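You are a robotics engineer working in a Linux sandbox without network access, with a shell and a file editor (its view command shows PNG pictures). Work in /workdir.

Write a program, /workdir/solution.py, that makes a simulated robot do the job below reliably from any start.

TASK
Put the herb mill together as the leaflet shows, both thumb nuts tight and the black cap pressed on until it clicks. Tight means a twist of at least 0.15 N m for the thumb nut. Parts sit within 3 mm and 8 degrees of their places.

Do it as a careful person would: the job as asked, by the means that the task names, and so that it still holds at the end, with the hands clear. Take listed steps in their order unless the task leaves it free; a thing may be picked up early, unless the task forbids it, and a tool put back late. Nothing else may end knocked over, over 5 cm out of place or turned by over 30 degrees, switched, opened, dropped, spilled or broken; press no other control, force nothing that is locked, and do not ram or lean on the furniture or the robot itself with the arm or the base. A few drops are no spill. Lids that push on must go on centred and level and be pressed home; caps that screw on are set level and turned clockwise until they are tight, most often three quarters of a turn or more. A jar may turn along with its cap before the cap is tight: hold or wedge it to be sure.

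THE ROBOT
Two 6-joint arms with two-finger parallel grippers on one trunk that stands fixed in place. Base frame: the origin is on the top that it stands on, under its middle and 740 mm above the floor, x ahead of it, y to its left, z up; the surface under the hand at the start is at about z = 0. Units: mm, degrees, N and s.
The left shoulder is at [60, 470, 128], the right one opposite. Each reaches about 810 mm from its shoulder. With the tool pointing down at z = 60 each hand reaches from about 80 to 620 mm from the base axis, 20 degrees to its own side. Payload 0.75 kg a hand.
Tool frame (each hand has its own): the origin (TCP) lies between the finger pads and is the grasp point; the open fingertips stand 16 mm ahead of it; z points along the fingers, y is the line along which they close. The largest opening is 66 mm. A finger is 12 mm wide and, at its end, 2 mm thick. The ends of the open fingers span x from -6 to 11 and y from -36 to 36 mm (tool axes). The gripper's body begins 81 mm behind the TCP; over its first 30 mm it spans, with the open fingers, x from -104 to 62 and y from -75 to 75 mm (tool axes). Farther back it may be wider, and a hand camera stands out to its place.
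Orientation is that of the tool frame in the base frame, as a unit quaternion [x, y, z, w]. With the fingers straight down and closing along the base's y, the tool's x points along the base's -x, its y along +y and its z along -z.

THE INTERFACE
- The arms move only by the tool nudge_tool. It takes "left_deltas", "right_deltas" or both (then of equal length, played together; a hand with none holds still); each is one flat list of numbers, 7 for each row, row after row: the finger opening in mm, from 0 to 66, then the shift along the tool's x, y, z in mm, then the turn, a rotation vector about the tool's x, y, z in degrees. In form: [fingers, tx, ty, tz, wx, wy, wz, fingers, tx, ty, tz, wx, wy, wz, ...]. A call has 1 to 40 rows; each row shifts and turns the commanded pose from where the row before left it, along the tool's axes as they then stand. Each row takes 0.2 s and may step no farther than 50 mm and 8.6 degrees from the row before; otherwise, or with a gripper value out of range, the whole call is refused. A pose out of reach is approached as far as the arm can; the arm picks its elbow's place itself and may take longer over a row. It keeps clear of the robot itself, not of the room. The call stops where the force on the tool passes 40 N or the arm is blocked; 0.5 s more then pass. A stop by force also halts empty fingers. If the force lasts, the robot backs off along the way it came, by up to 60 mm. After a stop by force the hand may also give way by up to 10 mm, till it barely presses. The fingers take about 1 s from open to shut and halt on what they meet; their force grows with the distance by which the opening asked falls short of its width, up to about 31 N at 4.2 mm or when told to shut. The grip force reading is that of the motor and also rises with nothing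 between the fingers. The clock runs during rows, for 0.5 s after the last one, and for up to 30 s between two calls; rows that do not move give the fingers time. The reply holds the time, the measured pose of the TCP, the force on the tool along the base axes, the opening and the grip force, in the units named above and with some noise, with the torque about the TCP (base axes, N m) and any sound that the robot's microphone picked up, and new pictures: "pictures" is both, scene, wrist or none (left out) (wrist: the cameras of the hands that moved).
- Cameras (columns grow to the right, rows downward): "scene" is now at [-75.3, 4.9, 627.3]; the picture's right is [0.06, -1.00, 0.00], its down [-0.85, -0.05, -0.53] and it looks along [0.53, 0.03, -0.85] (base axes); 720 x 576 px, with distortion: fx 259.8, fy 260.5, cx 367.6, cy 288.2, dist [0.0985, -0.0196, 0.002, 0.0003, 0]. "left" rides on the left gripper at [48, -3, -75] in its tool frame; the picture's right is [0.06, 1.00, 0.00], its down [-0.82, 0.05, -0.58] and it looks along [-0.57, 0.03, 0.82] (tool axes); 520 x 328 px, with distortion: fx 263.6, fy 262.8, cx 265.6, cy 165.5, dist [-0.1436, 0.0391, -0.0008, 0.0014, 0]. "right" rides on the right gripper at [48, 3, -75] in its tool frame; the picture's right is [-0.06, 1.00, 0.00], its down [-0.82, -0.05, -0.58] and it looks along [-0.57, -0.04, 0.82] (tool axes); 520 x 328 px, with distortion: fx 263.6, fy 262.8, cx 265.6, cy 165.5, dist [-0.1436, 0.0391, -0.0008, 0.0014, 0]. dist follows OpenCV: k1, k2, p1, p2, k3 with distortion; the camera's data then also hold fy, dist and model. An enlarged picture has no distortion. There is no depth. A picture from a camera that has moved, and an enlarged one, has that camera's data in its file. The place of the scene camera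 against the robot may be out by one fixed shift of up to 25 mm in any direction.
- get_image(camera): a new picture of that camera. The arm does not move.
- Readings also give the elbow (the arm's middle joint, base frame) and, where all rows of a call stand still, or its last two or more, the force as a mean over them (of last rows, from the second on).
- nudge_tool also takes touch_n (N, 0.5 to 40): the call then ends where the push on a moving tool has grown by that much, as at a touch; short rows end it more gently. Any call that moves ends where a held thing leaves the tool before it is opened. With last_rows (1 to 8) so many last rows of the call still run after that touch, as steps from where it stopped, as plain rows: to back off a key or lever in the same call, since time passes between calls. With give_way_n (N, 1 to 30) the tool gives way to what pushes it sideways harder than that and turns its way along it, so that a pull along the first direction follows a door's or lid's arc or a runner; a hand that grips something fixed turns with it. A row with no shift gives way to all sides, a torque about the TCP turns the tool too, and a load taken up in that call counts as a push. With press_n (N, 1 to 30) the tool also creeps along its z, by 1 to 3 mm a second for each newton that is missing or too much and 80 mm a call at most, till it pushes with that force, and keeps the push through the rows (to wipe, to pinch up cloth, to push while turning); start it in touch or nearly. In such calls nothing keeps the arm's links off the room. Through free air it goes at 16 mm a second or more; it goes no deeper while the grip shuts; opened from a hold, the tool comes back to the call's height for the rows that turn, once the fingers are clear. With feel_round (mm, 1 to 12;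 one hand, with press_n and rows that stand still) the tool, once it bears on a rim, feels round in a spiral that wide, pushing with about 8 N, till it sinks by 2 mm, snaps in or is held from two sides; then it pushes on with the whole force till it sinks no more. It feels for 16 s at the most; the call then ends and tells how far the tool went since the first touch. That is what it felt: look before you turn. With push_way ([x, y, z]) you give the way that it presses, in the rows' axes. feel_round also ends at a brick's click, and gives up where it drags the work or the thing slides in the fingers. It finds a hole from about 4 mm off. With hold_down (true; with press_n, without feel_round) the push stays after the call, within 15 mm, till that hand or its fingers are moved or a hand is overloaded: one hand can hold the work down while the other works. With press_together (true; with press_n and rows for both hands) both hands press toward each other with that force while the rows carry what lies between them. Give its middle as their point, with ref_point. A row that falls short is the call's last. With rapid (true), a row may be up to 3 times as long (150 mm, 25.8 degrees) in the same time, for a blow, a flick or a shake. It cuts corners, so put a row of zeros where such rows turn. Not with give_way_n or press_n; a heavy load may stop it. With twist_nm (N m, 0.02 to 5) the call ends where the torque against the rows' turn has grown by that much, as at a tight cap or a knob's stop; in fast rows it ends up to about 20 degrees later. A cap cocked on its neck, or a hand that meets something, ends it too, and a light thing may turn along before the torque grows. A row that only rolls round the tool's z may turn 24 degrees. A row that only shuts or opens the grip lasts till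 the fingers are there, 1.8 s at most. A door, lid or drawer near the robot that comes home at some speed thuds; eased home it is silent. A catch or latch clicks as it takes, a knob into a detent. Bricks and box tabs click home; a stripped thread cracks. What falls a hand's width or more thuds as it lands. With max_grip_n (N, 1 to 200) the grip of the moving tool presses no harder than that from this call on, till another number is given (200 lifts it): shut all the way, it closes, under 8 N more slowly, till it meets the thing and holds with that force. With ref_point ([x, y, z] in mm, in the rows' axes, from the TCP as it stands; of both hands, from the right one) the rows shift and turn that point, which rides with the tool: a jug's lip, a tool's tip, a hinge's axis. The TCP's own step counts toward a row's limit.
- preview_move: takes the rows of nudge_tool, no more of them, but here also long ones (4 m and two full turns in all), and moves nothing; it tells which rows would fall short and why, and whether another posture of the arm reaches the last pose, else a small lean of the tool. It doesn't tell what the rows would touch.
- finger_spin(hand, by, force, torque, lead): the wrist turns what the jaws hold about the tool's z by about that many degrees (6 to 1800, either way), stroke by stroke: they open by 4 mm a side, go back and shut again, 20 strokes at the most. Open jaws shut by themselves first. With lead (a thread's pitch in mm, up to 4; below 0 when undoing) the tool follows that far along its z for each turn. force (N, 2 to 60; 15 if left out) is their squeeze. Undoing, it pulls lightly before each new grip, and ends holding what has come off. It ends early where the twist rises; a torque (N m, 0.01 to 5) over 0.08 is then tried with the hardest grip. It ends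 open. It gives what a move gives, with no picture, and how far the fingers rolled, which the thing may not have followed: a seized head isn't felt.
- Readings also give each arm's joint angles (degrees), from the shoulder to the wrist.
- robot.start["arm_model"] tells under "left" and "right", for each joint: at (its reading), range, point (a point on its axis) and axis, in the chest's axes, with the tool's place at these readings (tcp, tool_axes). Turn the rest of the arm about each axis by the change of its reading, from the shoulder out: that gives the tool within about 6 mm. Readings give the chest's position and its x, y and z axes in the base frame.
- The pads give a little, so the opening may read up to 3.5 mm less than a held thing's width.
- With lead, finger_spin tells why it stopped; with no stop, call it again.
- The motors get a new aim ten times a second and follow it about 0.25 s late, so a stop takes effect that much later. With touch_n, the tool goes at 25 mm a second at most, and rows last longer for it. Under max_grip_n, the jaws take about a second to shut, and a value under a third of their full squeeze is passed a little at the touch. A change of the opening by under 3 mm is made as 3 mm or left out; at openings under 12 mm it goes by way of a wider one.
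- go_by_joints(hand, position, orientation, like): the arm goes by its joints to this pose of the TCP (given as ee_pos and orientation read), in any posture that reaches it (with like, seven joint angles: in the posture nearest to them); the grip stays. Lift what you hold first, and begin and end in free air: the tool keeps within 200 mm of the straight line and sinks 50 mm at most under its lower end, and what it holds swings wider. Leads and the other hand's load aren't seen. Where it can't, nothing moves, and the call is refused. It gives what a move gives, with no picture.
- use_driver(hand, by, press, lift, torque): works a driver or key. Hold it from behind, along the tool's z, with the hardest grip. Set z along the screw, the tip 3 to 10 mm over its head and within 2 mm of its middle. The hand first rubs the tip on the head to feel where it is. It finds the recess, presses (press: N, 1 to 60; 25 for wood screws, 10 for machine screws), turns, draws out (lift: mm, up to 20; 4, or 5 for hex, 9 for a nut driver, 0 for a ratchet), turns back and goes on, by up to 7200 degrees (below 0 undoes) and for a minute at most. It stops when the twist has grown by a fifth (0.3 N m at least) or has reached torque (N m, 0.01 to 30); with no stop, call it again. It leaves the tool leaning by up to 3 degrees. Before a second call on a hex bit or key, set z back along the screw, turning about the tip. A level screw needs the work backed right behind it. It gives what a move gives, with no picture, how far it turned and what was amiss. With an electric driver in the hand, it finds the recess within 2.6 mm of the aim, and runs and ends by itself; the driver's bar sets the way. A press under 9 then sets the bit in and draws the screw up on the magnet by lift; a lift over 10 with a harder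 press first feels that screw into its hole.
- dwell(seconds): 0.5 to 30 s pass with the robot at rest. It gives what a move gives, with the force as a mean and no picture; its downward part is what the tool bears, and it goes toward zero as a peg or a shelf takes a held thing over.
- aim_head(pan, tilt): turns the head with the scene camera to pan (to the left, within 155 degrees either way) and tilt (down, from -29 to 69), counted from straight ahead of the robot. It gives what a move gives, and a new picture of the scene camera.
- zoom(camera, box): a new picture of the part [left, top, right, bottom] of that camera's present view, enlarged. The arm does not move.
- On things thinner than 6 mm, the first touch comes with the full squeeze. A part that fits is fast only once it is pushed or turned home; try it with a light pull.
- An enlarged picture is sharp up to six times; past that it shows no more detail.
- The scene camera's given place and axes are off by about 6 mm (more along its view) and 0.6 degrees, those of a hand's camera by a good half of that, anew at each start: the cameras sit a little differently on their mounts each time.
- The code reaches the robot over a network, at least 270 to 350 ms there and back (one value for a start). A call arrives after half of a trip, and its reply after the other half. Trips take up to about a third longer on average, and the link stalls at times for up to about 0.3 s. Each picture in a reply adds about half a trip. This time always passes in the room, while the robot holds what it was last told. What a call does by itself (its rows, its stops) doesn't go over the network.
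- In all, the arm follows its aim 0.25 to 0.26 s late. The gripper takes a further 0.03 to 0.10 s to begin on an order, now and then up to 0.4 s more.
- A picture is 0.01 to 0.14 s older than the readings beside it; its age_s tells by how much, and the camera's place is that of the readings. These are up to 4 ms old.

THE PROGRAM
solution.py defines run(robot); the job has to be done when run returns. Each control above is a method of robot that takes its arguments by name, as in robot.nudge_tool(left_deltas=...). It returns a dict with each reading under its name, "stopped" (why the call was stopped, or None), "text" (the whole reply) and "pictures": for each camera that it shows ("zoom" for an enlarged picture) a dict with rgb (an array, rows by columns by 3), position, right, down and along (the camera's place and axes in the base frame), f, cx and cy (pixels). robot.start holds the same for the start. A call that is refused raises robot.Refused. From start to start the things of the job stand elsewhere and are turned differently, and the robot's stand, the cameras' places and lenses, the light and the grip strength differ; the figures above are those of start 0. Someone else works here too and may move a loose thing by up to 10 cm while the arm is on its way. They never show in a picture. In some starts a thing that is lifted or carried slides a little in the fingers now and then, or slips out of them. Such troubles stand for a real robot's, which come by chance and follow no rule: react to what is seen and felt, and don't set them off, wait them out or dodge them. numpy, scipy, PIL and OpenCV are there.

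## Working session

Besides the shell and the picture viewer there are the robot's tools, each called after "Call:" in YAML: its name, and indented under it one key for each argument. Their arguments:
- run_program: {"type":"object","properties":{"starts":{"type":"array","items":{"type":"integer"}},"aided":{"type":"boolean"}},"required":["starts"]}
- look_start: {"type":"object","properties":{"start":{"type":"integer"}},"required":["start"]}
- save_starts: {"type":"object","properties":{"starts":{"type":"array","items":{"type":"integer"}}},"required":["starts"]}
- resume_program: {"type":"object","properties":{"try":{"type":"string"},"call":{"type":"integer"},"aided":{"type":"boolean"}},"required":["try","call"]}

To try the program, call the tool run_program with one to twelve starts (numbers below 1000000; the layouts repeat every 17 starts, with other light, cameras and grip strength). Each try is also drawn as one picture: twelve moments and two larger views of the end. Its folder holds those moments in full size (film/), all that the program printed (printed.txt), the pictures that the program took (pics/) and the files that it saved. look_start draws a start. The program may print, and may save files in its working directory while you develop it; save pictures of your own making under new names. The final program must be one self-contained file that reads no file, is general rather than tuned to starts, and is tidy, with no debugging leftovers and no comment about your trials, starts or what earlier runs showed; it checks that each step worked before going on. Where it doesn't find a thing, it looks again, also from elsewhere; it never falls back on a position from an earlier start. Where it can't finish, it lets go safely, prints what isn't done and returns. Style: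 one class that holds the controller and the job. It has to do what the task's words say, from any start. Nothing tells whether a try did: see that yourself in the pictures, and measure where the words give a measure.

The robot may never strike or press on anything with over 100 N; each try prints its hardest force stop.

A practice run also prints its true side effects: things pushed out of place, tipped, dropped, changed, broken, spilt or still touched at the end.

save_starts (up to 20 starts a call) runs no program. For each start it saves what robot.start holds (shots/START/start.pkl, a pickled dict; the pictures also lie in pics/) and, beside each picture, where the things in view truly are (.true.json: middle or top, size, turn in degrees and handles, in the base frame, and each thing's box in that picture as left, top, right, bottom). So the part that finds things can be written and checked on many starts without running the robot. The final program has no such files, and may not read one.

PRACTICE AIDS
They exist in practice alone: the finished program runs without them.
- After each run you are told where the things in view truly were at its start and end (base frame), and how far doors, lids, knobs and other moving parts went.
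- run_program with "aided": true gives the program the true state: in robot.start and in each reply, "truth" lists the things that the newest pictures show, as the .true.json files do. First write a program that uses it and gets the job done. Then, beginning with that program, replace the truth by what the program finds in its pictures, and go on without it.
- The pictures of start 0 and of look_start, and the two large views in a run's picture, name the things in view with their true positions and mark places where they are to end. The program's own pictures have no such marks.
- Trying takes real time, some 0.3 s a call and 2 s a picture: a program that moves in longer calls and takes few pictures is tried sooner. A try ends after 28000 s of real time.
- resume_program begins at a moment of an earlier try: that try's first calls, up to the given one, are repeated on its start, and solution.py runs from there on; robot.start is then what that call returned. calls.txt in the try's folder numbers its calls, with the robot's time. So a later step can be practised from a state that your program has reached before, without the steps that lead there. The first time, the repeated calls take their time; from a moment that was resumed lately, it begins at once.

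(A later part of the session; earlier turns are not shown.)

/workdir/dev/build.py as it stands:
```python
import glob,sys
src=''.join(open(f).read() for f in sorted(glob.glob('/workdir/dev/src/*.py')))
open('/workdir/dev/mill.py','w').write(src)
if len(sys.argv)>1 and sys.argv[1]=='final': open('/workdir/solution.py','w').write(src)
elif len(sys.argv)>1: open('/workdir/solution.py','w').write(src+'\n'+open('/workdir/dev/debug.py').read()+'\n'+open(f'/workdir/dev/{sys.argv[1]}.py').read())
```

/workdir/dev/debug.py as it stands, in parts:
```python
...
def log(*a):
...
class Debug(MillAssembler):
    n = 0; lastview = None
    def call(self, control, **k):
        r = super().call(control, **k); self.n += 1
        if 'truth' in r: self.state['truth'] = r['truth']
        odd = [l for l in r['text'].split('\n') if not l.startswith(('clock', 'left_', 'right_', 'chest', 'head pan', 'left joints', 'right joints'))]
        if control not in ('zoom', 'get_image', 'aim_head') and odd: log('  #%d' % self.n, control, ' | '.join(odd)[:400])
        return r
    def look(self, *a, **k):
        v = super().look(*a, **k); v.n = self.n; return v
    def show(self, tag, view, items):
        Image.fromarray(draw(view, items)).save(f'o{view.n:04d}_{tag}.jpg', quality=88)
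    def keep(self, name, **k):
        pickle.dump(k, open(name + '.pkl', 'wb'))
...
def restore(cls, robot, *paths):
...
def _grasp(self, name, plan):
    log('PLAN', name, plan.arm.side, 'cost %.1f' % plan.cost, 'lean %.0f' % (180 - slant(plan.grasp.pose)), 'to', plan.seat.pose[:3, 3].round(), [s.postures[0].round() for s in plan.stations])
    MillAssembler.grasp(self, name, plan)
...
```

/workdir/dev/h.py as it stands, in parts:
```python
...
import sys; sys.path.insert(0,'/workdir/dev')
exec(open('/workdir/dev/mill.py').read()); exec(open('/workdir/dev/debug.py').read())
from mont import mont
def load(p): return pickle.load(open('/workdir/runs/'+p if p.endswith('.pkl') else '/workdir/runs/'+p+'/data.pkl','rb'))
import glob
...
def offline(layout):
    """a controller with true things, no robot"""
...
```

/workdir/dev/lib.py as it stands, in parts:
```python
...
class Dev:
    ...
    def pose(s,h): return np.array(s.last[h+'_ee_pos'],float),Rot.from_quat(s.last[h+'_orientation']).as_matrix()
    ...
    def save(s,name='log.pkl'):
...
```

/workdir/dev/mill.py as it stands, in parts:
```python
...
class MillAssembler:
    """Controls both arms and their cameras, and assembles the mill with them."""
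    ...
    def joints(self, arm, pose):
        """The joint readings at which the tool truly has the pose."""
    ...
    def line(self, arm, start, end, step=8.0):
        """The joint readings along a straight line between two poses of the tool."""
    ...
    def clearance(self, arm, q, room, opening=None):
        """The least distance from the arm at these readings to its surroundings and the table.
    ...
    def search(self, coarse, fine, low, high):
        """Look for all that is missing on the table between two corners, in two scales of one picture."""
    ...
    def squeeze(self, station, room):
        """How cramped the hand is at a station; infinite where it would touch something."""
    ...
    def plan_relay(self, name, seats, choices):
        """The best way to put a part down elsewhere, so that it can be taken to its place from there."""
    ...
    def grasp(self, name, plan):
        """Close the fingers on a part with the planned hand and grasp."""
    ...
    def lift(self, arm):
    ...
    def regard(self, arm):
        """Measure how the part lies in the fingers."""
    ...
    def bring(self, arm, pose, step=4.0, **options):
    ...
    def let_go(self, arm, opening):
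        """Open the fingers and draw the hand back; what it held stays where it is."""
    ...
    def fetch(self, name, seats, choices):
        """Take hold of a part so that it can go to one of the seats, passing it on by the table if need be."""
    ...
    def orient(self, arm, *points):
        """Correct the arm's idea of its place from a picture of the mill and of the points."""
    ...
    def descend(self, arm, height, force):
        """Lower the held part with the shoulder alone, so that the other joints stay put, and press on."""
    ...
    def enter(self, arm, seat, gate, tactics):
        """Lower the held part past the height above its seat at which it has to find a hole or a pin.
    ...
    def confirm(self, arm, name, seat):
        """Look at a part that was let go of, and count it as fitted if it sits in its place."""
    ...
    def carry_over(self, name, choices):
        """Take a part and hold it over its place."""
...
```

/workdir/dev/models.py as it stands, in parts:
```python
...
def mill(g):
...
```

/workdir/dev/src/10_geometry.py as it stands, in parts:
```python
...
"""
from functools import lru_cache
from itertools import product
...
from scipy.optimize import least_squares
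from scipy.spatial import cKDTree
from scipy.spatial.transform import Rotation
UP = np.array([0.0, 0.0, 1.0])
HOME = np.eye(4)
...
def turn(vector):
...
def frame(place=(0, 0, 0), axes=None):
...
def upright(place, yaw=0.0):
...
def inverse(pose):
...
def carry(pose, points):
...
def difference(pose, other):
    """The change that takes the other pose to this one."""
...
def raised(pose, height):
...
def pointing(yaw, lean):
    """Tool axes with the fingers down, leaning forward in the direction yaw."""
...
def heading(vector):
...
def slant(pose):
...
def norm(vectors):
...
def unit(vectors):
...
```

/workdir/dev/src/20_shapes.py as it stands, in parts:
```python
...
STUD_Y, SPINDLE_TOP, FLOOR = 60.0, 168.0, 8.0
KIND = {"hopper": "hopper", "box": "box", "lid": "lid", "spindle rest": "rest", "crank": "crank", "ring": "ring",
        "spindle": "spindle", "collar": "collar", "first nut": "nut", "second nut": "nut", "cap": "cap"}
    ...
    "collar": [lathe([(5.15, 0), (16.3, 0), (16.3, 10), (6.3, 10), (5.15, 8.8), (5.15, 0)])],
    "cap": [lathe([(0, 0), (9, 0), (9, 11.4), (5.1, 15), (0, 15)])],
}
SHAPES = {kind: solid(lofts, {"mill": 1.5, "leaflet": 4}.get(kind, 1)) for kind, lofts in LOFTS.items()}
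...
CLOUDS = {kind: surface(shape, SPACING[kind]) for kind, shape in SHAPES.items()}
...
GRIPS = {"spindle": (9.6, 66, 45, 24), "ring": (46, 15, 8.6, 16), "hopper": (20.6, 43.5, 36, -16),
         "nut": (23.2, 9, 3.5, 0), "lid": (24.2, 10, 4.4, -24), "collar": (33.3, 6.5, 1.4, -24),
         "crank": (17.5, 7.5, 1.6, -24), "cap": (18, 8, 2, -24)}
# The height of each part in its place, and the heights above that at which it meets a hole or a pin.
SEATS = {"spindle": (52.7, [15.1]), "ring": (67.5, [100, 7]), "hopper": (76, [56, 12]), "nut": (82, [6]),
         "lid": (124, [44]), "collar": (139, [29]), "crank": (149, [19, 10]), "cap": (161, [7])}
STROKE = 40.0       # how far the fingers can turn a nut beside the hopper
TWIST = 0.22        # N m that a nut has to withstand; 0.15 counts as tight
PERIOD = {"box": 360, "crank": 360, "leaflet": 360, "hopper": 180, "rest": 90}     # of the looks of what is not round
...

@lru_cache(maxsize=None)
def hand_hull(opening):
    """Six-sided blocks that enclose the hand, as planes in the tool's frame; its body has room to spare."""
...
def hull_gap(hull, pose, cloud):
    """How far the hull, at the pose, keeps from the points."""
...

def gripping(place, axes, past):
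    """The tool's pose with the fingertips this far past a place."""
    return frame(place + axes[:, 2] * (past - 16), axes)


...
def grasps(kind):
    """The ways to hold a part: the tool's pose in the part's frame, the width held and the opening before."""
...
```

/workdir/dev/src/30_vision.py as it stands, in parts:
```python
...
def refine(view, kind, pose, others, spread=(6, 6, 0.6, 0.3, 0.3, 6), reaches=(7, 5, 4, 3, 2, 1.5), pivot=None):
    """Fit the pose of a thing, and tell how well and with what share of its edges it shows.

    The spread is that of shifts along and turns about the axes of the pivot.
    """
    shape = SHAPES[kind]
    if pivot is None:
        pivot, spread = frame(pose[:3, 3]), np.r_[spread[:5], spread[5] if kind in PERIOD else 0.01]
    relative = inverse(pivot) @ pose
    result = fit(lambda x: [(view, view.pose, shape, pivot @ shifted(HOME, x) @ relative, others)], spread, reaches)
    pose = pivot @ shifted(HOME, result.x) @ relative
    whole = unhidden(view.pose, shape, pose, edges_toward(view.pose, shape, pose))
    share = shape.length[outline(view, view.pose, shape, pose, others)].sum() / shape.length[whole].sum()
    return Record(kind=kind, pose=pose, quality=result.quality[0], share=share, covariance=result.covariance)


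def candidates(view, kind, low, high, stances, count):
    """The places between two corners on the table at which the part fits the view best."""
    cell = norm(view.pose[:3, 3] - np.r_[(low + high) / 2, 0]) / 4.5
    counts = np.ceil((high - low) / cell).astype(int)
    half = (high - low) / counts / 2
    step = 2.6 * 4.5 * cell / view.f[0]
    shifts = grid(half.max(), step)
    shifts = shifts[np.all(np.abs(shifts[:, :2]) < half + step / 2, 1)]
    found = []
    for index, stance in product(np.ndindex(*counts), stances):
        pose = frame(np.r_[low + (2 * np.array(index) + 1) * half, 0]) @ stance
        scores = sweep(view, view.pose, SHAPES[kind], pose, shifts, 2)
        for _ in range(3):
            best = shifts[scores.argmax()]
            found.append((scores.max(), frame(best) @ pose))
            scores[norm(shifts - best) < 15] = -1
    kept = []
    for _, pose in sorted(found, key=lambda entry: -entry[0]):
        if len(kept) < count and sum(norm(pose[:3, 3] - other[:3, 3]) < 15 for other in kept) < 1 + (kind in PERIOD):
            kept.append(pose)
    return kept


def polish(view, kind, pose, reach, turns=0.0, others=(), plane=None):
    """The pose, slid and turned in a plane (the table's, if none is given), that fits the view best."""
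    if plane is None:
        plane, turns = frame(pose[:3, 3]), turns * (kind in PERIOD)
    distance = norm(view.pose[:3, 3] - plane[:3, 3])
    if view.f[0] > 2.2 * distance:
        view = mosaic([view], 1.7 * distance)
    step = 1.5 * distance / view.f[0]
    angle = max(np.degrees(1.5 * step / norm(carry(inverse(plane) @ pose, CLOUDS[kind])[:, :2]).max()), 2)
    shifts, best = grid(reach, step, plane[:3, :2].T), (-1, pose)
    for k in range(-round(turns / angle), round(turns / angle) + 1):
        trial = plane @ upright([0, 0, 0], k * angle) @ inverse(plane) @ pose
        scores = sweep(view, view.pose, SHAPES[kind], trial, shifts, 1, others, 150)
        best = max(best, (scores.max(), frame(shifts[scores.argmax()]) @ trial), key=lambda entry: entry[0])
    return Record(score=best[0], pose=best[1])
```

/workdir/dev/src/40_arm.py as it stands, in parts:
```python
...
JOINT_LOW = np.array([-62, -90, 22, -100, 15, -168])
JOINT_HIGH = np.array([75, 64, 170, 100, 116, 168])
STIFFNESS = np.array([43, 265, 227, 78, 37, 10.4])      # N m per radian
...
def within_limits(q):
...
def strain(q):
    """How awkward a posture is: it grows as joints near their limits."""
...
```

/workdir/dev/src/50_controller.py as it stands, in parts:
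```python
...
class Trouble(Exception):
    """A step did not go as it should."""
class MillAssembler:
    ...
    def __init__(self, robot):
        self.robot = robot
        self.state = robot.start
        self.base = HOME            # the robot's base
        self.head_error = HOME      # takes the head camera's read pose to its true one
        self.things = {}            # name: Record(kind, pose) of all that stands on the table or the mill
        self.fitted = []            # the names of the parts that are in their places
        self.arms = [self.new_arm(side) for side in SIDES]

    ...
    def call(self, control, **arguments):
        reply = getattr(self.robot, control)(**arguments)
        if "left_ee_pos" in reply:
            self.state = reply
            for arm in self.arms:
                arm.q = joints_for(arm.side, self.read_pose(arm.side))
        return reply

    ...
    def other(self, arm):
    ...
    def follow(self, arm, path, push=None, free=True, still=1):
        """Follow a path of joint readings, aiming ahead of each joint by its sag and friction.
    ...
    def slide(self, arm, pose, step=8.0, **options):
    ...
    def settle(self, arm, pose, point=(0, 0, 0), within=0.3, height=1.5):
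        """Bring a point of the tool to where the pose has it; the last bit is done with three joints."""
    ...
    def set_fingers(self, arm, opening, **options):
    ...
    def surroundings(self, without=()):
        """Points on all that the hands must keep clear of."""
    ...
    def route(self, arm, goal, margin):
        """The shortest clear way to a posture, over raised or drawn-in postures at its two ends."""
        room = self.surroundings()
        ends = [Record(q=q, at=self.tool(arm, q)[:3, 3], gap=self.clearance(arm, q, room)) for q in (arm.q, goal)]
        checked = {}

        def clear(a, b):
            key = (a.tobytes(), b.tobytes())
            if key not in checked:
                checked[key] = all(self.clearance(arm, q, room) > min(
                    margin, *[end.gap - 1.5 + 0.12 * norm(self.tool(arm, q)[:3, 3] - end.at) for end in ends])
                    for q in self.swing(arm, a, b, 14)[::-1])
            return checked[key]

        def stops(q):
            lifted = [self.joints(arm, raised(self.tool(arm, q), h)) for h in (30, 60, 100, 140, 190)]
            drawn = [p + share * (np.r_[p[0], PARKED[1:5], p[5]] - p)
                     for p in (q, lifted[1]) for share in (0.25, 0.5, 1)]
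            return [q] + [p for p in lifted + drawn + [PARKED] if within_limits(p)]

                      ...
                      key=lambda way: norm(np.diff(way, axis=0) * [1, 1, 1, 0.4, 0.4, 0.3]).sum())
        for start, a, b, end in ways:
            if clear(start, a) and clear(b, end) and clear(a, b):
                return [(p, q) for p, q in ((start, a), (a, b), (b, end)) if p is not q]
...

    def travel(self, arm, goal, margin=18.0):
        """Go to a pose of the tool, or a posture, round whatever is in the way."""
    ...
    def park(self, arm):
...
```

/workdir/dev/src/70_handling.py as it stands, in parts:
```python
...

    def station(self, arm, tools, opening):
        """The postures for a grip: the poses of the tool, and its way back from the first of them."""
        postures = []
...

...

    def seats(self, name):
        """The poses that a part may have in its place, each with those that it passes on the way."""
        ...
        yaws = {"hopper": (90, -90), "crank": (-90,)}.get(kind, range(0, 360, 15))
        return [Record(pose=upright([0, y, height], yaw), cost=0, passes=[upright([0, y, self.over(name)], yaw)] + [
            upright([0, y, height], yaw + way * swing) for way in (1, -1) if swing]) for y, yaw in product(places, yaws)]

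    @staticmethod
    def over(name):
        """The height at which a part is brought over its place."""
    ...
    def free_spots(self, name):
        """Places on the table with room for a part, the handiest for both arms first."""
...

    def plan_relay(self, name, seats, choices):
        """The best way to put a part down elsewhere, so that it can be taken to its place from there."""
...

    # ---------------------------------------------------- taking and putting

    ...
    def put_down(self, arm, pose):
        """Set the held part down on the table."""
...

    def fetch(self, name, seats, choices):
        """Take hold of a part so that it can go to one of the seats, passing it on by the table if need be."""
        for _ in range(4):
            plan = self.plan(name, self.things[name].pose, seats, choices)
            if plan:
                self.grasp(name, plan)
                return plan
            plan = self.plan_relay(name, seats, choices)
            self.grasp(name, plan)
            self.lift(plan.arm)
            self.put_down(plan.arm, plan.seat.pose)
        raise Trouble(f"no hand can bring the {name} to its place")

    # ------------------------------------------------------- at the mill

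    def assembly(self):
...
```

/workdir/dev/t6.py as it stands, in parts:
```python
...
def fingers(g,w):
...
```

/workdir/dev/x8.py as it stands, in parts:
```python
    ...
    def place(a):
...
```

```bash
cd /workdir/dev; python3 - <<'E'
p='src/20_shapes.py'; s=open(p).read()
s=s.replace('[(0, 0), (9, 0), (9, 11.4), (5.1, 15), (0, 15)]','[(0, 0), (8.8, 0), (8.8, 11.4), (5, 15), (0, 15)]').replace('"cap": (18, 8','"cap": (17.5, 8')
s=s.replace('''def gripping(''','''def slot(depth):
    """The box's pose with its rear end this far into the mill."""
    return frame([depth - 99.9, 0, FLOOR])


def gripping(''')
s=s.replace("STROKE = 40.0","BOX_DEPTH = 88.0    # how far the box goes into the mill\nSTROKE = 40.0")
open(p,'w').write(s)
p='src/50_controller.py'; s=open(p).read()
s=s.replace('''        self.arms = [self.new_arm''','''        self.snapped = False        # whether the microphone has picked up a click
        self.arms = [self.new_arm''')
s=s.replace('''        if "left_ee_pos" in reply:
''','''        self.snapped |= bool(re.search(r"heard:.*(snap|click)", reply["text"]))
        if "left_ee_pos" in reply:
''')
open(p,'w').write(s)
p='src/10_geometry.py'; s=open(p).read()
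s=s.replace('from functools','import re\nfrom functools'); open(p,'w').write(s)
p='debug.py'; s=open(p).read()
s=s.replace("n = 0; lastview = None","n = 0; lastview = None; snapped = False"); open(p,'w').write(s)
E
cat > src/85_rest.py <<'E'

    # ------------------------------------------------- the cap and the box

    def press_on(self, name):
        """Set the cap on the spindle and press harder and harder until it clicks."""
        arm, seat = self.carry_over(name, grasps("cap"))
        self.snapped = False
        self.enter(arm, seat, SEATS["cap"][1][0], ("feel",))
        for force in (8, 13, 18, 23, 28, 33):
            if not self.snapped:
                self.follow(arm, [arm.q], push=force, still=3)
        self.follow(arm, [arm.q], free=False)
        self.let_go(arm, arm.held.grasp.opening)
        if not self.snapped:
            raise Trouble("the cap did not click")
        self.confirm(arm, name, seat)

    def feed(self, arm, pose):
        """Rest the rear end of the held box on the mill's foot, and slide it into the slot up to the pose."""
        rear, nosed = np.array([52.5, 0, 0]), slot(-6) @ frame(axes=turn([0, 1, 0]))
        for _ in range(4):
            self.bring(arm, raised(nosed, 5), free=False)
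            self.orient(arm)
            self.regard(arm)
            self.settle(arm, raised(nosed, 4) @ inverse(arm.held.pose), carry(arm.held.pose, rear), 1.0)
            self.descend(arm, FLOOR - 1, 1)
            self.bring(arm, raised(slot(10), -0.5), 2, free=False)
            if self.load(arm)[0, 3] > slot(3)[0, 3]:
                self.bring(arm, pose, 3, free=False)
                return
            self.bring(arm, nosed, free=False)
        raise Trouble("the box does not go into its slot")

    def plan_push(self, start):
        """The best hand and its poses for pushing the box by its knob from the start to its place."""
        room, box, options = self.surroundings(["box"]), CLOUDS["box"].astype(np.float32), []
        for yaw, lean, roll in product(range(-90, 91, 15), range(0, 71, 10), range(0, 360, 45)):
            tool = gripping([-53, 0, 20], pointing(yaw, lean) @ turn(UP * roll), 0)
            while hull_gap(hand_hull(0), tool, box) < 0:
                tool = frame([-1, 0, 0]) @ tool
            for arm in self.arms if tool[0, 3] + 16 * tool[0, 2] > -58 else ():
                ends = [frame([-5, 0, 0]) @ start @ tool, slot(BOX_DEPTH + 4) @ tool]
                station = self.station(arm, ends, 0)
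                if station:
                    options.append(Record(arm=arm, tool=tool, station=station, cost=station.strain + abs(lean - 40) / 20
                                          + abs(yaw) / 45))
        for option in sorted(options, key=lambda option: option.cost):
            if self.squeeze(option.station, room) < 1:
                return option
        raise Trouble("no hand can push the box home")

    def push_home(self, name):
        """Push the box in by its knob with the shut fingers."""
        start = slot(self.things[name].pose[0, 3] - slot(0)[0, 3])
        plan = self.plan_push(start)
        arm, before = plan.arm, frame([-5, 0, 0]) @ start @ plan.tool
        self.park(self.other(arm))
        self.set_fingers(arm, 0)
        self.travel(arm, before @ frame(UP * -45), 10)
        self.orient(arm, carry(start, CLOUDS["box"]))
        self.slide(arm, before, 4)
        self.settle(arm, before, UP * 16, 1.5)
        self.slide(arm, slot(BOX_DEPTH + 3) @ plan.tool, 3, free=False)
        self.things[name].pose = slot(BOX_DEPTH)
        self.slide(arm, slot(BOX_DEPTH - 6) @ plan.tool, 3, free=False)
        self.let_go(arm, 66)
        self.confirm(arm, name, slot(BOX_DEPTH))

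    def slide_in(self, name):
        """Feed the box into its slot as far as the hand has room, and push it home."""
        seats = [Record(pose=slot(depth), passes=[slot(-6), raised(slot(-8), 25)], cost=(60 - depth) / 20)
                 for depth in (24, 36, 48, 60)]
        plan = self.fetch(name, seats, grasps("box"))
        arm = plan.arm
        self.lift(arm)
        self.travel(arm, plan.seat.passes[1] @ inverse(arm.held.pose), 8)
        self.orient(arm)
        self.feed(arm, plan.seat.pose)
        self.let_go(arm, plan.grasp.opening)
        self.push_home(name)
E
python3 build.py; cat > t19.py <<'E'
from h import *
import time
for L in range(17):
  m=offline(L)
  for n in ('spindle','ring','hopper','first nut','second nut','lid','collar','crank','cap'):
    m.things[n].pose=m.seats(n)[0].pose; m.fitted.append(n)
  seats = [Record(pose=slot(depth), passes=[slot(-6), raised(slot(-8), 25)], cost=(60 - depth) / 20) for depth in (24, 36, 48, 60)]
  t=time.time(); p=m.plan('box',m.things['box'].pose,seats,grasps('box'))
  s='%d %s '%(L,-m.base[:2,3])
  if p: s+='direct %s cost %.1f w %.0f lean %.0f depth %.0f'%(p.arm.side,p.cost,p.grasp.width,180-slant(p.grasp.pose),p.seat.pose[0,3]+99.9)
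  else:
    try: r=m.plan_relay('box',seats,grasps('box')); s+='relay %.1f %s'%(r.cost,r.seat.pose[:2,3])
    except Trouble: s+='NONE'
  s+=' %.1fs'%(time.time()-t); t=time.time()
  try: q=m.plan_push(p.seat.pose if p else slot(24)); s+=' push %s %.1f %s %s'%(q.arm.side,q.cost,q.tool[:3,2],q.tool[:3,3]+16*q.tool[:3,2])
  except Trouble: s+=' NOPUSH'
  print(s,'%.1fs'%(time.time()-t),flush=True)
E
timeout 550 python3 t19.py
```

```text
0 [350.  30.] direct left cost 8.2 w 58 lean 7 depth 24 1.3s NOPUSH 3.4s
1 [350.  80.] relay 14.7 [-150. -110.] 55.4s NOPUSH 2.3s
2 [350.  30.] direct left cost 8.0 w 58 lean 7 depth 24 0.8s NOPUSH 2.6s
3 [350.  30.] relay 11.8 [-180.  -30.] 12.6s NOPUSH 2.1s
4 [350.  30.] direct left cost 8.4 w 58 lean 7 depth 24 0.7s NOPUSH 2.1s
5 [300.  80.] NONE 79.7s NOPUSH 1.9s
6 [300.  80.] NONE 78.9s NOPUSH 2.0s
7 [350.  30.] direct left cost 8.0 w 58 lean 7 depth 24 0.6s NOPUSH 2.2s
8 [200.  80.] NONE 49.9s NOPUSH 2.7s
9 [350.  30.] direct left cost 8.1 w 58 lean 7 depth 24 0.5s NOPUSH 2.2s
10 [350.  80.] direct left cost 7.4 w 58 lean 7 depth 24 0.5s NOPUSH 2.1s
11 [300.  30.] NONE 130.1s NOPUSH 1.9s
12 [350.  30.] direct left cost 8.1 w 58 lean 7 depth 24 0.9s NOPUSH 2.6s
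13 [350.  80.] direct left cost 6.7 w 58 lean 7 depth 24 0.4s NOPUSH 2.2s
14 [300.  80.] NONE 79.0s NOPUSH 2.0s
15 [350.  80.] direct left cost 7.0 w 58 lean 7 depth 24 0.8s NOPUSH 2.3s
16 [350.  30.] direct left cost 7.9 w 58 lean 7 depth 24 0.8s NOPUSH 2.1s
```

```bash
cd /workdir/dev; cat > t20.py <<'E'
from h import *
G=grasps('box'); 
from collections import Counter
print(Counter((g.width,round(g.cost,1)) for g in G))
for L in (6,11,0):
  m=offline(L)
  for n in ('spindle','ring','hopper','first nut','second nut','lid','collar','crank','cap'):
    m.things[n].pose=m.seats(n)[0].pose; m.fitted.append(n)
  room=m.surroundings(['box'])
  for arm in m.arms:
    for g in G:
      for d in (24,):
        st=m.station(arm,[p@g.pose for p in (slot(d),slot(-6),raised(slot(-8),25))],g.opening)
        if st: print(L,arm.side,g.width,g.pose[:3,3].round(),g.pose[:3,2],g.pose[:3,0],'strain %.1f'%st.strain,np.array([m.clearance(arm,q,room,g.opening) for q in st.postures]).round()) if (L!=0 and min(m.clearance(arm,q,room,g.opening) for q in st.postures)>-12) else 0
E
python3 t20.py | cut -c1-170
```

```text
Counter({(58, 0.7): 48, (15.4, 4.9): 16, (8.2, 3.8): 8, (15.4, 5.2): 7, (15.4, 5.1): 6, (15.4, 4.6): 6, (8.2, 4.1): 4, (8.2, 3.9): 4, (58, 0.6): 4, (8.2, 3.4): 4, (8.2, 3
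6 left 8.2 [-31.  -7.  44.] [-0.   -0.57 -0.82] [-0.   -0.82  0.57] strain 3.3 [-4. 14. 25.  9. 20.]
6 left 8.2 [-31.  -8.  45.] [-0.   -0.47 -0.88] [-0.   -0.88  0.47] strain 2.2 [-4. 21. 24.  8. 20.]
6 left 8.2 [-31. -10.  46.] [-0.   -0.36 -0.93] [-0.   -0.93  0.36] strain 2.4 [-5. 22. 24.  9. 18.]
6 left 8.2 [-31. -11.  46.] [-0.   -0.24 -0.97] [-0.   -0.97  0.24] strain 3.3 [-5. 22. 24. 10. 18.]
6 left 8.2 [-31.  17.  46.] [-0.   -0.24 -0.97] [-0.   -0.97  0.24] strain 2.4 [-0. 22. 26. 13. 20.]
6 left 8.2 [-31.  15.  46.] [-0.   -0.12 -0.99] [-0.   -0.99  0.12] strain 3.4 [-2. 22. 25. 13. 20.]
6 left 8.2 [-31.  15.  46.] [-0.   -0.12 -0.99] [ 0.    0.99 -0.12] strain 2.2 [-2. 22. 25. 13. 20.]
6 left 8.2 [-31. -11.  46.] [-0.   -0.24 -0.97] [ 0.    0.97 -0.24] strain 2.4 [-5. 22. 24. 10. 18.]
6 left 8.2 [-31. -10.  46.] [-0.   -0.36 -0.93] [ 0.    0.93 -0.36] strain 1.9 [-5. 22. 24.  9. 18.]
6 left 8.2 [-31.  -8.  45.] [-0.   -0.47 -0.88] [ 0.    0.88 -0.47] strain 2.1 [-4. 22. 24.  8. 20.]
6 left 8.2 [-31.  -7.  44.] [-0.   -0.57 -0.82] [ 0.    0.82 -0.57] strain 3.3 [-4. 15. 25.  9. 20.]
11 left 8.2 [-31.  -7.  44.] [-0.   -0.57 -0.82] [-0.   -0.82  0.57] strain 3.7 [-4. 14. 25.  9. 20.]
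11 left 8.2 [-31.  -8.  45.] [-0.   -0.47 -0.88] [-0.   -0.88  0.47] strain 3.2 [-4. 21. 24.  8. 20.]
11 left 8.2 [-31.  17.  46.] [-0.   -0.24 -0.97] [-0.   -0.97  0.24] strain 4.2 [-0. 22. 26. 13. 20.]
11 left 8.2 [-31.  -8.  45.] [-0.   -0.47 -0.88] [ 0.    0.88 -0.47] strain 2.9 [-4. 22. 24.  8. 20.]
11 left 8.2 [-31.  -7.  44.] [-0.   -0.57 -0.82] [ 0.    0.82 -0.57] strain 3.7 [-4. 15. 25.  9. 20.]
```

```bash
cd /workdir/dev; python3 - <<'E'
p='src/60_finding.py'; s=open(p).read()
open(p,'w').write(s.rstrip()+'\n')
p='src/70_handling.py'; s=open(p).read()
old=s[s.index('    def station(self'):s.index('    def seats(self')]
new='''    def awkwardness(self, arm, tools, opening, room, limit=np.inf):
        """How strained and cramped the arm is at the tool's poses and on its way back from the first of them.

        It is infinite where the arm cannot be there, or is strained beyond the limit.
        """
        postures = []
        for pose in tools + [tools[0] @ frame(UP * -back) for back in (20, 45)]:
            postures.append(self.joints(arm, pose))
            q = postures[-1]
            if not within_limits(q) or np.abs(q - postures[0]).max() > 100 or strain(q) > limit:
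                return np.inf
        if any(self.clearance(arm, q, room, opening) < 0.5 for q in postures):
            return np.inf
        hull = hand_hull(round(opening + 2))
        gap = min(hull_gap(hull, raised(self.tool(arm, q), 7), room.cloud) for q in postures)
        return max(map(strain, postures)) + 0.3 * max(0, 8 - gap)

    def holds(self, name, seats, choices):
        """The hands and grasps that can have a part at one of the seats, each with its best seat; the best first.

        A seat has the part's pose there, the poses that it passes on its way in, and a cost.
        """
        room, known, found = self.surroundings([name]), {}, []
        for arm, grasp in product(self.arms, choices):
            costs = []
            for seat in seats:
                key = (arm.side, grasp.opening, (np.round(seat.pose @ grasp.pose, 2) + 0.0).tobytes())
                if key not in known:
                    tools = [pose @ grasp.pose for pose in (seat.pose, *seat.passes)]
                    known[key] = self.awkwardness(arm, tools, grasp.opening, room)
                costs.append(2 * known[key] + seat.cost + grasp.cost)
            if min(costs) < np.inf:
                found.append(Record(arm=arm, grasp=grasp, seat=seats[np.argmin(costs)], cost=min(costs)))
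        return sorted(found, key=lambda hold: hold.cost)

    def best_hold(self, holds, pose, room, limit=np.inf):
        """The best of the holds that also suits the part in this pose, or None."""
        best = None
        for hold in holds:
            if hold.cost < limit:
                cost = hold.cost + self.awkwardness(hold.arm, [pose @ hold.grasp.pose], hold.grasp.opening, room,
                                                    limit - hold.cost)
                if cost < limit:
                    best, limit = Record(arm=hold.arm, grasp=hold.grasp, seat=hold.seat, cost=cost), cost
        return best

'''
s=s.replace(old,new)
old=s[s.index('    def plan_relay(self'):s.index('    # ---------------------------------------------------- taking and putting')]
new='''    def plan_relay(self, name, endings):
        """The best way to put a part down anew: so that one of the endings can follow, or else more upright."""
        kind, start, room = KIND[name], self.things[name].pose, self.surroundings([name])
        openings = self.holds(name, [seat_at(start)], grasps(kind, slant(start) > 20))
        for stance in stances(kind):
            if slant(stance) > 20 and slant(stance) > slant(start) - 40:
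                continue
            best, count = Record(cost=np.inf), 0
            for spot in self.free_spots(name)[:40]:
                stops = [upright(spot, yaw) @ stance for yaw in range(0, 360, 30)]
                alike = not period(kind, stance)
                for group in [stops] if alike else [[stop] for stop in stops]:
                    onward = Record(cost=0) if slant(stance) > 20 else self.best_hold(endings, group[0], room, best.cost)
                    for stop in group if onward else ():
                        hold = self.best_hold(openings, stop, room, best.cost - onward.cost)
                        if hold:
                            best = Record(arm=hold.arm, grasp=hold.grasp, seat=seat_at(stop), cost=hold.cost + onward.cost)
                count += best.cost < np.inf
                if count > 5:
                    break
            if count:
                return best
        raise Trouble(f"no hand can bring the {name} to its place")

'''
s=s.replace(old,new)
old=s[s.index('    def fetch(self'):s.index('    # ------------------------------------------------------- at the mill')]
new='''    def fetch(self, name, seats, choices):
        """Take hold of a part so that it can go to one of the seats, passing it on by the table if need be."""
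        endings = self.holds(name, seats, choices)
        for _ in range(4 if endings else 0):
            plan = self.best_hold(endings, self.things[name].pose, self.surroundings([name]))
            if plan:
                self.grasp(name, plan)
                return plan
            plan = self.plan_relay(name, endings)
            self.grasp(name, plan)
            self.lift(plan.arm)
            self.put_down(plan.arm, plan.seat.pose)
        raise Trouble(f"no hand can bring the {name} to its place")

'''
s=s.replace(old,new)
s=s.replace('''        return [Record(pose=upright([0, y, height], yaw), cost=0, passes=[upright([0, y, self.over(name)], yaw)] + [
            upright([0, y, height], yaw + way * swing) for way in (1, -1) if swing]) for y, yaw in product(places, yaws)]
''','''        return [seat_at(upright([0, y, height], yaw), upright([0, y, self.over(name)], yaw),
                        *[upright([0, y, height], yaw + way * swing) for way in (1, -1) if swing])
                for y, yaw in product(places, yaws)]
''')
open(p,'w').write(s)

p='src/20_shapes.py'; s=open(p).read()
old=s[s.index('@lru_cache(maxsize=None)\ndef grasps('):]
new='''def seat_at(pose, *passes, cost=0):
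    return Record(pose=pose, passes=passes, cost=cost)


def period(kind, pose):
    """The turn on the table after which a thing looks the same again; 0 if every turn does."""
    return PERIOD.get(kind, 0) if abs(pose[2, 2]) > 0.98 else 360


@lru_cache(maxsize=None)
def stances(kind):
    """The poses in which a part can rest on the table, the upright one first."""
    found, cloud = [HOME], CLOUDS[kind]
    faces = np.unique(ConvexHull(SHAPES[kind].faces.reshape(-1, 3)).equations.round(4), axis=0)
    heights = -(faces[:, :3] @ cloud.mean(0) + faces[:, 3])
    for face, height in sorted(zip(faces, heights), key=lambda entry: entry[1]):
        foot, down = cloud.mean(0) + height * face[:3], unit(face[:3])
        if kind not in PERIOD:
            down = np.array([norm(down[:2]), 0, down[2]])
        axes = turn([0, 180 - slant(frame(axes=np.tile(down, (3, 1)))), 0]) @ turn(UP * -heading(down))
        if np.all(faces[:, :3] @ foot + faces[:, 3] < 0.02) and all(axes[2] @ other[2, :3] < 0.95 for other in found):
            found.append(frame(UP * -(cloud @ axes[2]).min(), axes))
    return found


@lru_cache(maxsize=None)
def grasps(kind, fallen=False):
    """The ways to hold a part: the tool's pose in the part's frame, the width held and the opening before."""
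    found = []
    if kind == "box":
        for lean, yaw in product(range(-63, 64, 7), (0, 180)):
            steep = max(0, abs(lean) - 40) / 15
            found += [(gripping([x, 0, 26], pointing(yaw, lean), 8), 58, 66, steep) for x in (-28, -16)]
            found += [(gripping([-31.4, y, 34.5], pointing(yaw + 90, lean), 4), 8.2, 20, 2 + steep) for y in (-14, 0, 14)]
    else:
        width, height, floor, best = GRIPS[kind]
        top = CLOUDS[kind][:, 2].max()
        for lean, yaw in product([*range(-56, 57, 8), *(-136, -128, 128, 136) * fallen], range(0, 360, 15)):
            room = (height - floor if abs(lean) < 90 else top - height - 1.5) - 5.7 * np.sin(np.radians(abs(lean)))
            past = min(room / abs(np.cos(np.radians(lean))), 16 if abs(lean) < 45 else width / 2)
            found.append((gripping(UP * height, pointing(yaw, lean), past), width, width + 14,
                          min(abs(lean - best), 80) / 20 + (abs(lean) > 45)))
    cloud, usable = CLOUDS[kind].astype(np.float32), []
    for pose, width, opening, cost in found:
        if all(hull_gap(hand_hull(opening), pose @ frame(UP * -back), cloud) > 0.8 for back in (0, 12, 25)):
            cramped = max(0, 6 - hull_gap(hand_hull(opening + 2), raised(pose, 5), cloud))
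            usable.append(Record(pose=pose, width=width, opening=opening, cost=cost + 0.5 * cramped))
    return usable
'''
s=s.replace(old,new); open(p,'w').write(s)
p='src/10_geometry.py'; s=open(p).read()
s=s.replace('from scipy.spatial import cKDTree','from scipy.spatial import ConvexHull, cKDTree'); open(p,'w').write(s)
p='src/40_arm.py'; s=open(p).read()
s=s.replace('JOINT_HIGH = np.array([75,','JOINT_HIGH = np.array([76,'); open(p,'w').write(s)
p='src/30_vision.py'; s=open(p).read()
s=s.replace('spread[5] if kind in PERIOD else 0.01','spread[5] if period(kind, pose) else 0.01').replace('turns * (kind in PERIOD)','turns * bool(period(kind, pose))').replace('< 1 + (kind in PERIOD)','< min(len(stances), 3)')
s=s.replace('def candidates(view, kind, low, high, stances, count)','def candidates(view, kind, low, high, poses, count)').replace('np.ndindex(*counts), stances)','np.ndindex(*counts), poses)').replace('min(len(stances), 3)','min(len(poses), 2)')
open(p,'w').write(s)

p='src/85_rest.py'; s=open(p).read()
old=s[s.index('    def plan_push(self'):s.index('    def slide_in(self')]
new='''    def plan_push(self, depth):
        """The best hand for pushing the box home from this depth, and the tool's poses on the way."""
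        room, best = self.surroundings(["box"]), Record(cost=np.inf)
        turns = [pointing(yaw, lean) @ turn(UP * roll) for yaw, lean, roll in
                 product(range(-105, 106, 15), range(20, 71, 10), range(0, 360, 90))]
        tools = [touching_knob(axes) for axes in turns]
        for arm in self.arms:
            first, last = (sorted([(self.awkwardness(arm, [slot(at) @ tool], 0, room) - 2 * tool[0, 2], k)
                                   for k, tool in enumerate(tools)])[:25] for at in (depth - 6, BOX_DEPTH + 2))
            for (near, a), (far, b) in product(first, last):
                swing = difference(tools[b], tools[a])[3:]
                if near + far + norm(swing) / 15 < best.cost:
                    way = [slot(depth + (BOX_DEPTH - depth) * share) @ touching_knob(turn(swing * share) @ turns[a])
                           for share in np.linspace(0, 1, 9)]
                    if self.awkwardness(arm, way, 0, room) < np.inf:
                        best = Record(arm=arm, way=way, cost=near + far + norm(swing) / 15)
        if best.cost == np.inf:
            raise Trouble("no hand can push the box home")
        return best.arm, best.way

    def push_home(self, name):
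        """Push the box in by its knob with the shut fingers."""
        start = self.things[name].pose
        arm, way = self.plan_push(start[0, 3] - slot(0)[0, 3])
        way = [frame([-6, start[1, 3], 0]) @ way[0], *way[1:], frame([5, 0, 0]) @ way[-1]]
        self.park(self.other(arm))
        self.set_fingers(arm, 0)
        self.travel(arm, way[0] @ frame(UP * -45), 10)
        self.orient(arm, carry(start, CLOUDS["box"]))
        self.slide(arm, way[0], 4)
        self.settle(arm, way[0], UP * 16, 1.5)
        self.follow(arm, [q for a, b in zip(way, way[1:]) for q in self.line(arm, a, b, 3)], free=False, still=3)
        self.things[name].pose = slot(BOX_DEPTH)
        self.slide(arm, frame([-12, 0, 0]) @ way[-1] @ frame(UP * -45), 5, free=False)
        self.set_fingers(arm, 66)
        self.confirm(arm, name, slot(BOX_DEPTH))

'''
s=s.replace(old,new)
s=s.replace('''[Record(pose=slot(depth), passes=[slot(-6), raised(slot(-8), 25)], cost=(60 - depth) / 20)
                 for depth in (24, 36, 48, 60)]''','''[seat_at(slot(depth), slot(-6), raised(slot(-9), 22), cost=60 / depth) for depth in (16, 24, 36, 48)]''')
open(p,'w').write(s)
p='src/20_shapes.py'; s=open(p).read()
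s=s.replace('''def seat_at(''','''def touching_knob(axes):
    """The pose, in the box's frame, in which the shut fingers just touch the end of its knob."""
    tool = gripping([-53, 0, 20], axes, 4 * (1 - axes[0, 2]))
    while hull_gap(hand_hull(0), tool, CLOUDS["box"]) < 0:
        tool = frame([-1, 0, 0]) @ tool
    return tool


def seat_at(''')
open(p,'w').write(s)
p='debug.py'; s=open(p).read()
s=s.replace(", [s.postures[0].round() for s in plan.stations])",", 'w', plan.grasp.width, [self.joints(plan.arm, T @ plan.grasp.pose).round() for T in (self.things[name].pose, plan.seat.pose)])")
open(p,'w').write(s)
E
python3 build.py; cat > t19.py <<'E'
from h import *
import time
for k in set(KIND.values()): print(k,[(round(slant(s)),round(heading(s[2,:3])),round(s[2,3],1)) for s in stances(k)], len(grasps(k)) if k!='rest' else '')
for L in (0,1,3,5,6,8,11,13,14):
  m=offline(L)
  for n in ('spindle','ring','hopper','first nut','second nut','lid','collar','crank','cap'):
    m.things[n].pose=m.seats(n)[0].pose; m.fitted.append(n)
  seats = [seat_at(slot(depth), slot(-6), raised(slot(-9), 22), cost=60 / depth) for depth in (16, 24, 36, 48)]
  t=time.time(); E=m.holds('box',seats,grasps('box')); p=m.best_hold(E,m.things['box'].pose,m.surroundings(['box']))
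  s='%d %s %d ends '%(L,-m.base[:2,3],len(E))
  if not p and E:
    try: r=m.plan_relay('box',E); s+='relay %.1f %s '%(r.cost,r.seat.pose[:2,3]); p=m.best_hold(E,r.seat.pose,m.surroundings(['box']))
    except Trouble: s+='NONE'
  if p: s+='%s cost %.1f w %.0f lean %.0f depth %.0f'%(p.arm.side,p.cost,p.grasp.width,180-slant(p.grasp.pose),p.seat.pose[0,3]+99.9)
  s+=' %.1fs'%(time.time()-t); t=time.time()
  try: a,w=m.plan_push(p.seat.pose[0,3]+99.9 if p else 24); s+=' push %s %s %s'%(a.side,w[0][:3,2],w[-1][:3,2])
  except Trouble: s+=' NOPUSH'
  print(s,'%.1fs'%(time.time()-t),flush=True)
E
timeout 550 python3 t19.py
```

```text
crank [(0, 0, np.float64(0.0)), (74, 93, np.float64(8.7)), (74, -93, np.float64(8.7)), (161, 6, np.float64(14.3)), (152, 51, np.float64(14.8)), (152, -51, np.float64(14.8)), (79, 180, np.float64(64.0))] 215
nut [(0, 0, np.float64(0.0)), (180, 180, np.float64(14.0)), (44, 180, np.float64(5.0)), (90, 180, np.float64(11.6))] 360
hopper [(0, 0, np.float64(0.0)), (180, 0, np.float64(48.0)), (77, 76, np.float64(27.3)), (77, 104, np.float64(27.3)), (77, -76, np.float64(27.3)), (77, -104, np.float64(27.3)), (120, 31, np.float64(55.3)), (120, -31, np.float64(55.3)), (120, 149, np.float64(55.3)), (120, -149, np.float64(55.3))] 130
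ring [(0, 0, np.float64(0.0)), (180, 180, np.float64(20.0)), (90, 180, np.float64(23.0))] 360
box [(0, 0, np.float64(0.0)), (180, 0, np.float64(38.0)), (90, -90, np.float64(29.0)), (90, 90, np.float64(29.0)), (90, 180, np.float64(52.5)), (90, 0, np.float64(52.5))] 136
rest [(0, 0, np.float64(0.0)), (180, 180, np.float64(22.0)), (90, 90, np.float64(32.0)), (90, 180, np.float64(32.0)), (90, 0, np.float64(32.0)), (90, -90, np.float64(32.0))] 
spindle [(0, 0, np.float64(0.0)), (97, 180, np.float64(16.6)), (180, 180, np.float64(115.0))] 360
cap [(0, 0, np.float64(0.0)), (180, 180, np.float64(15.0)), (90, 180, np.float64(8.8)), (136, 180, np.float64(14.3))] 360
lid [(0, 0, np.float64(0.0)), (180, 180, np.float64(15.0))] 360
collar [(0, 0, np.float64(0.0)), (180, 180, np.float64(10.0)), (90, 180, np.float64(16.3))] 360
0 [350.  30.] 55 ends left cost 7.9 w 58 lean 7 depth 16 2.5s push left [ 0.   -0.34 -0.94] [ 0.34  0.   -0.94] 3.7s
1 [350.  80.] 58 ends relay 11.8 [-180.  -80.] right cost 9.1 w 8 lean 35 depth 16 3.9s push left [ 0.   -0.34 -0.94] [ 0.34  0.   -0.94] 4.4s
3 [350.  30.] 55 ends left cost 8.5 w 58 lean 0 depth 16 2.3s push left [ 0.   -0.34 -0.94] [ 0.34  0.   -0.94] 4.4s
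5 [300.  80.] 15 ends left cost 11.7 w 8 lean 14 depth 16 1.0s push left [-0.09 -0.33 -0.94] [ 0.24 -0.24 -0.94] 4.3s
6 [300.  80.] 15 ends left cost 12.8 w 58 lean 0 depth 16 1.4s push left [-0.09 -0.33 -0.94] [ 0.24 -0.24 -0.94] 3.2s
8 [200.  80.] 0 ends  0.4s NOPUSH 1.9s
11 [300.  30.] 15 ends relay 22.1 [-160.  -30.] right cost 17.1 w 8 lean 35 depth 16 2.1s push left [-0.09 -0.33 -0.94] [ 0.24 -0.24 -0.94] 4.1s
13 [350.  80.] 58 ends left cost 6.9 w 58 lean 7 depth 16 2.2s push left [ 0.   -0.34 -0.94] [ 0.34  0.   -0.94] 3.8s
14 [300.  80.] 15 ends left cost 11.0 w 8 lean 21 depth 16 0.9s push left [-0.09 -0.33 -0.94] [ 0.24 -0.24 -0.94] 3.3s
```

```bash
cd /workdir/dev; sed -i 's#cost=60 / depth#cost=150 / depth#' src/85_rest.py; cat > x7.py <<'E'
def run(robot):
    m=restore(Debug,robot,'036_start3/st/cap')
    try:
        m.slide_in('box'); m.truth('box'); m.save('box')
    except Exception: log(traceback.format_exc()); print('EXC')
E
python3 build.py x7
```

```text
(no output)
```

Call:
resume_program:
  try: "036_start3"
  call: 510
  aided: true

```text
start 3: the program ran to its end; ended at 1256 s after 12 calls; force stops 0; side effects: hm drawer is still touched; picture: runs/037_start3/film.png
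truly, at the start (base frame, mm): mill box middle [208.0, 121.0, 19.0], turned 71.0 degrees; burr spindle middle [486.0, -112.0, 58.0], turned 164.0 degrees; burr ring middle [338.0, -116.0, 10.0], turned -105.0 degrees; mill hopper middle [463.0, 61.0, 24.0], turned 86.0 degrees; hopper lid middle [312.0, 251.0, 8.0], turned 37.0 degrees; setting collar middle [436.0, -292.0, 5.0], turned 113.0 degrees; crank handle middle [336.0, -243.0, 17.0], turned 114.0 degrees; thumb nut middle [273.0, -197.0, 7.0], turned 85.0 degrees; thumb nut middle [248.0, -64.0, 7.0], turned -82.0 degrees; spindle cap middle [224.0, -22.0, 8.0], turned 61.0 degrees; spindle rest middle [420.0, -130.0, 11.0], turned -90.0 degrees; leaflet middle [631.0, -1.0, 133.0], turned -88.0 degrees
truly, at the end (base frame, mm): mill box middle [209.0, 119.0, 44.0], turned 71.0 degrees; burr spindle middle [351.0, 30.0, 111.0], turned 150.0 degrees; mill hopper middle [351.0, 30.0, 100.0], turned 90.0 degrees; hopper lid middle [351.0, 29.0, 132.0], turned 111.0 degrees; setting collar middle [351.0, 29.0, 144.0], turned -97.0 degrees; crank handle middle [351.0, -2.0, 165.0], turned -91.0 degrees; thumb nut middle [350.0, 90.0, 89.0], turned -65.0 degrees; thumb nut middle [350.0, -30.0, 89.0], turned -84.0 degrees; spindle cap middle [352.0, 29.0, 169.0], turned 43.0 degrees; spindle rest middle [420.0, -130.0, 11.0], turned -90.0 degrees; leaflet middle [631.0, -1.0, 133.0], turned -88.0 degrees
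EXC
```

```bash
cd /workdir; cat runs/037_start3/log.txt | cut -c1-220
```

```text
restored 036_start3/st/cap
PLAN box left cost 14.4 lean 0 to [-84.   0.   8.] w 58 [array([ 65.,  18., 104.,  -3.,  58.,  43.]), array([  69.,   30.,   83.,   -3.,   68., -114.])]
 #514 inspect box q 0.96/0.57 [-140.7   91.3   -1.8] t0.1 y160.7 | true [-142.   91.    0.] t0 y161
 #516 inspect box q 0.94/0.56 [-140.3   91.3   -2. ] t0.2 y160.7 | true [-142.   91.    0.] t0 y161
 #519 settle t1251 tool [-114.    82.3   31.4] F [-0.3 -0.5 -1.7] Mz -0.03 w 65.6 lag [ 0.1 -1.6 -0.4 -0.  -0.4  0.3]
 #522 regard box q 0.88/0.55 [-139.8   89.6   22.4] t0.2 y160.6 | true [-141.   89.   25.] t0 y161
 #522 regard box q 0.88/0.55 [-139.8   89.6   22.4] t0.2 y160.6 | true [-141.   89.   25.] t0 y161
Traceback (most recent call last):
  File "solution.py", line 1810, in run
    m.slide_in('box'); m.truth('box'); m.save('box')
    ~~~~~~~~~~^^^^^^^
  File "solution.py", line 1695, in slide_in
    self.travel(arm, plan.seat.passes[1] @ inverse(arm.held.pose), 8)
    ~~~~~~~~~~~^^^^^^^^^^^^^^^^^^^^^^^^^^^^^^^^^^^^^^^^^^^^^^^^^^^^^^
  File "solution.py", line 993, in travel
    for start, end in self.route(arm, goal, margin):
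                      ~~~~~~~~~~^^^^^^^^^^^^^^^^^^^
  File "solution.py", line 982, in route
    raise Trouble(f"no clear way for the {arm.side} arm")
<run_path>.Trouble: no clear way for the left arm
```

```bash
cd /workdir/dev; ls ../runs/037_start3/st; cat > t21.py <<'E'
from h import *
class R: start=None
d=load('037_start3/st/519.pkl'); m=MillAssembler.__new__(MillAssembler); vars(m).update(d)
m.state={'left_gripper_width':57.5,'right_gripper_width':66}
arm=m.arms[0]; arm.opening=0; t=m.things.pop('box'); arm.held=Record(name='box',kind='box',pose=inverse(m.tool(arm))@t.pose)
arm.q=m.joints(arm,raised(m.tool(arm),25)); room=m.surroundings()
goal=m.joints(arm,raised(slot(-9),22)@inverse(arm.held.pose)); print(arm.q,goal,m.clearance(arm,arm.q,room),m.clearance(arm,goal,room))
for h in (0,30,60,100,140):
    a,b=[m.joints(arm,raised(m.tool(arm,q),h)) for q in (arm.q,goal)]
    print(h,b,np.array([m.clearance(arm,q,room) for q in m.swing(arm,a,b,25)]).round())
E
python3 t21.py
```

```text
519.pkl
[ 64.59  16.14 102.52  -2.03  62.08  42.4 ] [  71.93   26.89   83.84   -3.03   69.46 -110.56] 6.599220275878906 2.617074820199118
0 [  71.93   26.89   83.84   -3.03   69.46 -110.56] [ 7.  8.  5.  3.  6. 17. 17. 13.  6.  4.  6. 11. 13. 14. 11.  7.  3.  1.  1.  1.  3.  2.  1.  1.  3.]
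30 [  71.93   25.04   80.85   -3.02   74.3  -110.61] [15. 15. 13. 10. 13. 26. 27. 28. 21. 20. 27. 30. 30. 24. 16.  7.  4.  2.  2.  2.  1.  1.  2.  2.  3.]
60 [  71.93   23.65   77.19   -3.01   79.35 -110.65] [30. 30. 30. 30. 30. 30. 30. 30. 27. 27. 30. 30. 30. 30. 27. 22. 21. 22. 22. 22. 17. 14. 14. 17. 20.]
100 [  71.93   22.61   71.14   -3.     86.45 -110.71] [30. 30. 30. 30. 30. 30. 30. 30. 30. 30. 30. 30. 30. 30. 30. 30. 30. 30. 30. 23. 17. 15. 16. 18. 20.]
140 [  71.93   22.64   63.44   -3.     94.11 -110.77] [30. 30. 30. 30. 30. 30. 30. 30. 30. 30. 30. 30. 30. 30. 30. 30. 30. 30. 30. 30. 30. 30. 30. 30. 30.]
```

```bash
cd /workdir/dev; python3 - <<'E'
p='src/85_rest.py'; s=open(p).read()
s=s.replace("slot(-6), raised(slot(-9), 22), cost","slot(-12), raised(slot(-12), 70), cost")
s=s.replace('''        self.orient(arm)
        self.feed(''','''        self.orient(arm)
        self.bring(arm, raised(slot(-12), 8), free=False)
        self.feed(''')
open(p,'w').write(s)
p='src/50_controller.py'; s=open(p).read()
old=s[s.index('        def clear(a, b):'):s.index('        def stops(q):')]
new='''        def clear(a, b, wanted):
            key = (a.tobytes(), b.tobytes(), wanted)
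            if key not in checked:
                checked[key] = all(self.clearance(arm, q, room) > min(
                    wanted, *[end.gap - 1.5 + 0.12 * norm(self.tool(arm, q)[:3, 3] - end.at) for end in ends])
                    for q in self.swing(arm, a, b, 14)[::-1])
            return checked[key]

'''
s=s.replace(old,new)
s=s.replace('''        for start, a, b, end in ways:
            if clear(start, a) and clear(b, end) and clear(a, b):''','''        for wanted, (start, a, b, end) in product((margin, margin / 2, 2), ways):
            if clear(start, a, wanted) and clear(b, end, wanted) and clear(a, b, wanted):''')
open(p,'w').write(s)
E
python3 build.py x7
```

```text
(no output)
```

Call:
resume_program:
  try: "036_start3"
  call: 510
  aided: true

```text
start 3: the program ran to its end; ended at 1324 s after 49 calls; force stops 0; side effects: hm drawer is still touched; picture: runs/038_start3/film.png
truly, at the start (base frame, mm): mill box middle [208.0, 121.0, 19.0], turned 71.0 degrees; burr spindle middle [486.0, -112.0, 58.0], turned 164.0 degrees; burr ring middle [338.0, -116.0, 10.0], turned -105.0 degrees; mill hopper middle [463.0, 61.0, 24.0], turned 86.0 degrees; hopper lid middle [312.0, 251.0, 8.0], turned 37.0 degrees; setting collar middle [436.0, -292.0, 5.0], turned 113.0 degrees; crank handle middle [336.0, -243.0, 17.0], turned 114.0 degrees; thumb nut middle [273.0, -197.0, 7.0], turned 85.0 degrees; thumb nut middle [248.0, -64.0, 7.0], turned -82.0 degrees; spindle cap middle [224.0, -22.0, 8.0], turned 61.0 degrees; spindle rest middle [420.0, -130.0, 11.0], turned -90.0 degrees; leaflet middle [631.0, -1.0, 133.0], turned -88.0 degrees
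truly, at the end (base frame, mm): mill box middle [247.0, 27.0, 30.0], turned -90.0 degrees; mill hopper middle [351.0, 30.0, 100.0], turned 90.0 degrees; hopper lid middle [351.0, 29.0, 132.0], turned 111.0 degrees; setting collar middle [351.0, 29.0, 144.0], turned -97.0 degrees; crank handle middle [351.0, -2.0, 165.0], turned -91.0 degrees; thumb nut middle [350.0, -30.0, 89.0], turned -84.0 degrees; spindle cap middle [352.0, 29.0, 169.0], turned 43.0 degrees; spindle rest middle [420.0, -130.0, 11.0], turned -90.0 degrees; leaflet middle [631.0, -1.0, 133.0], turned -88.0 degrees
EXC
```

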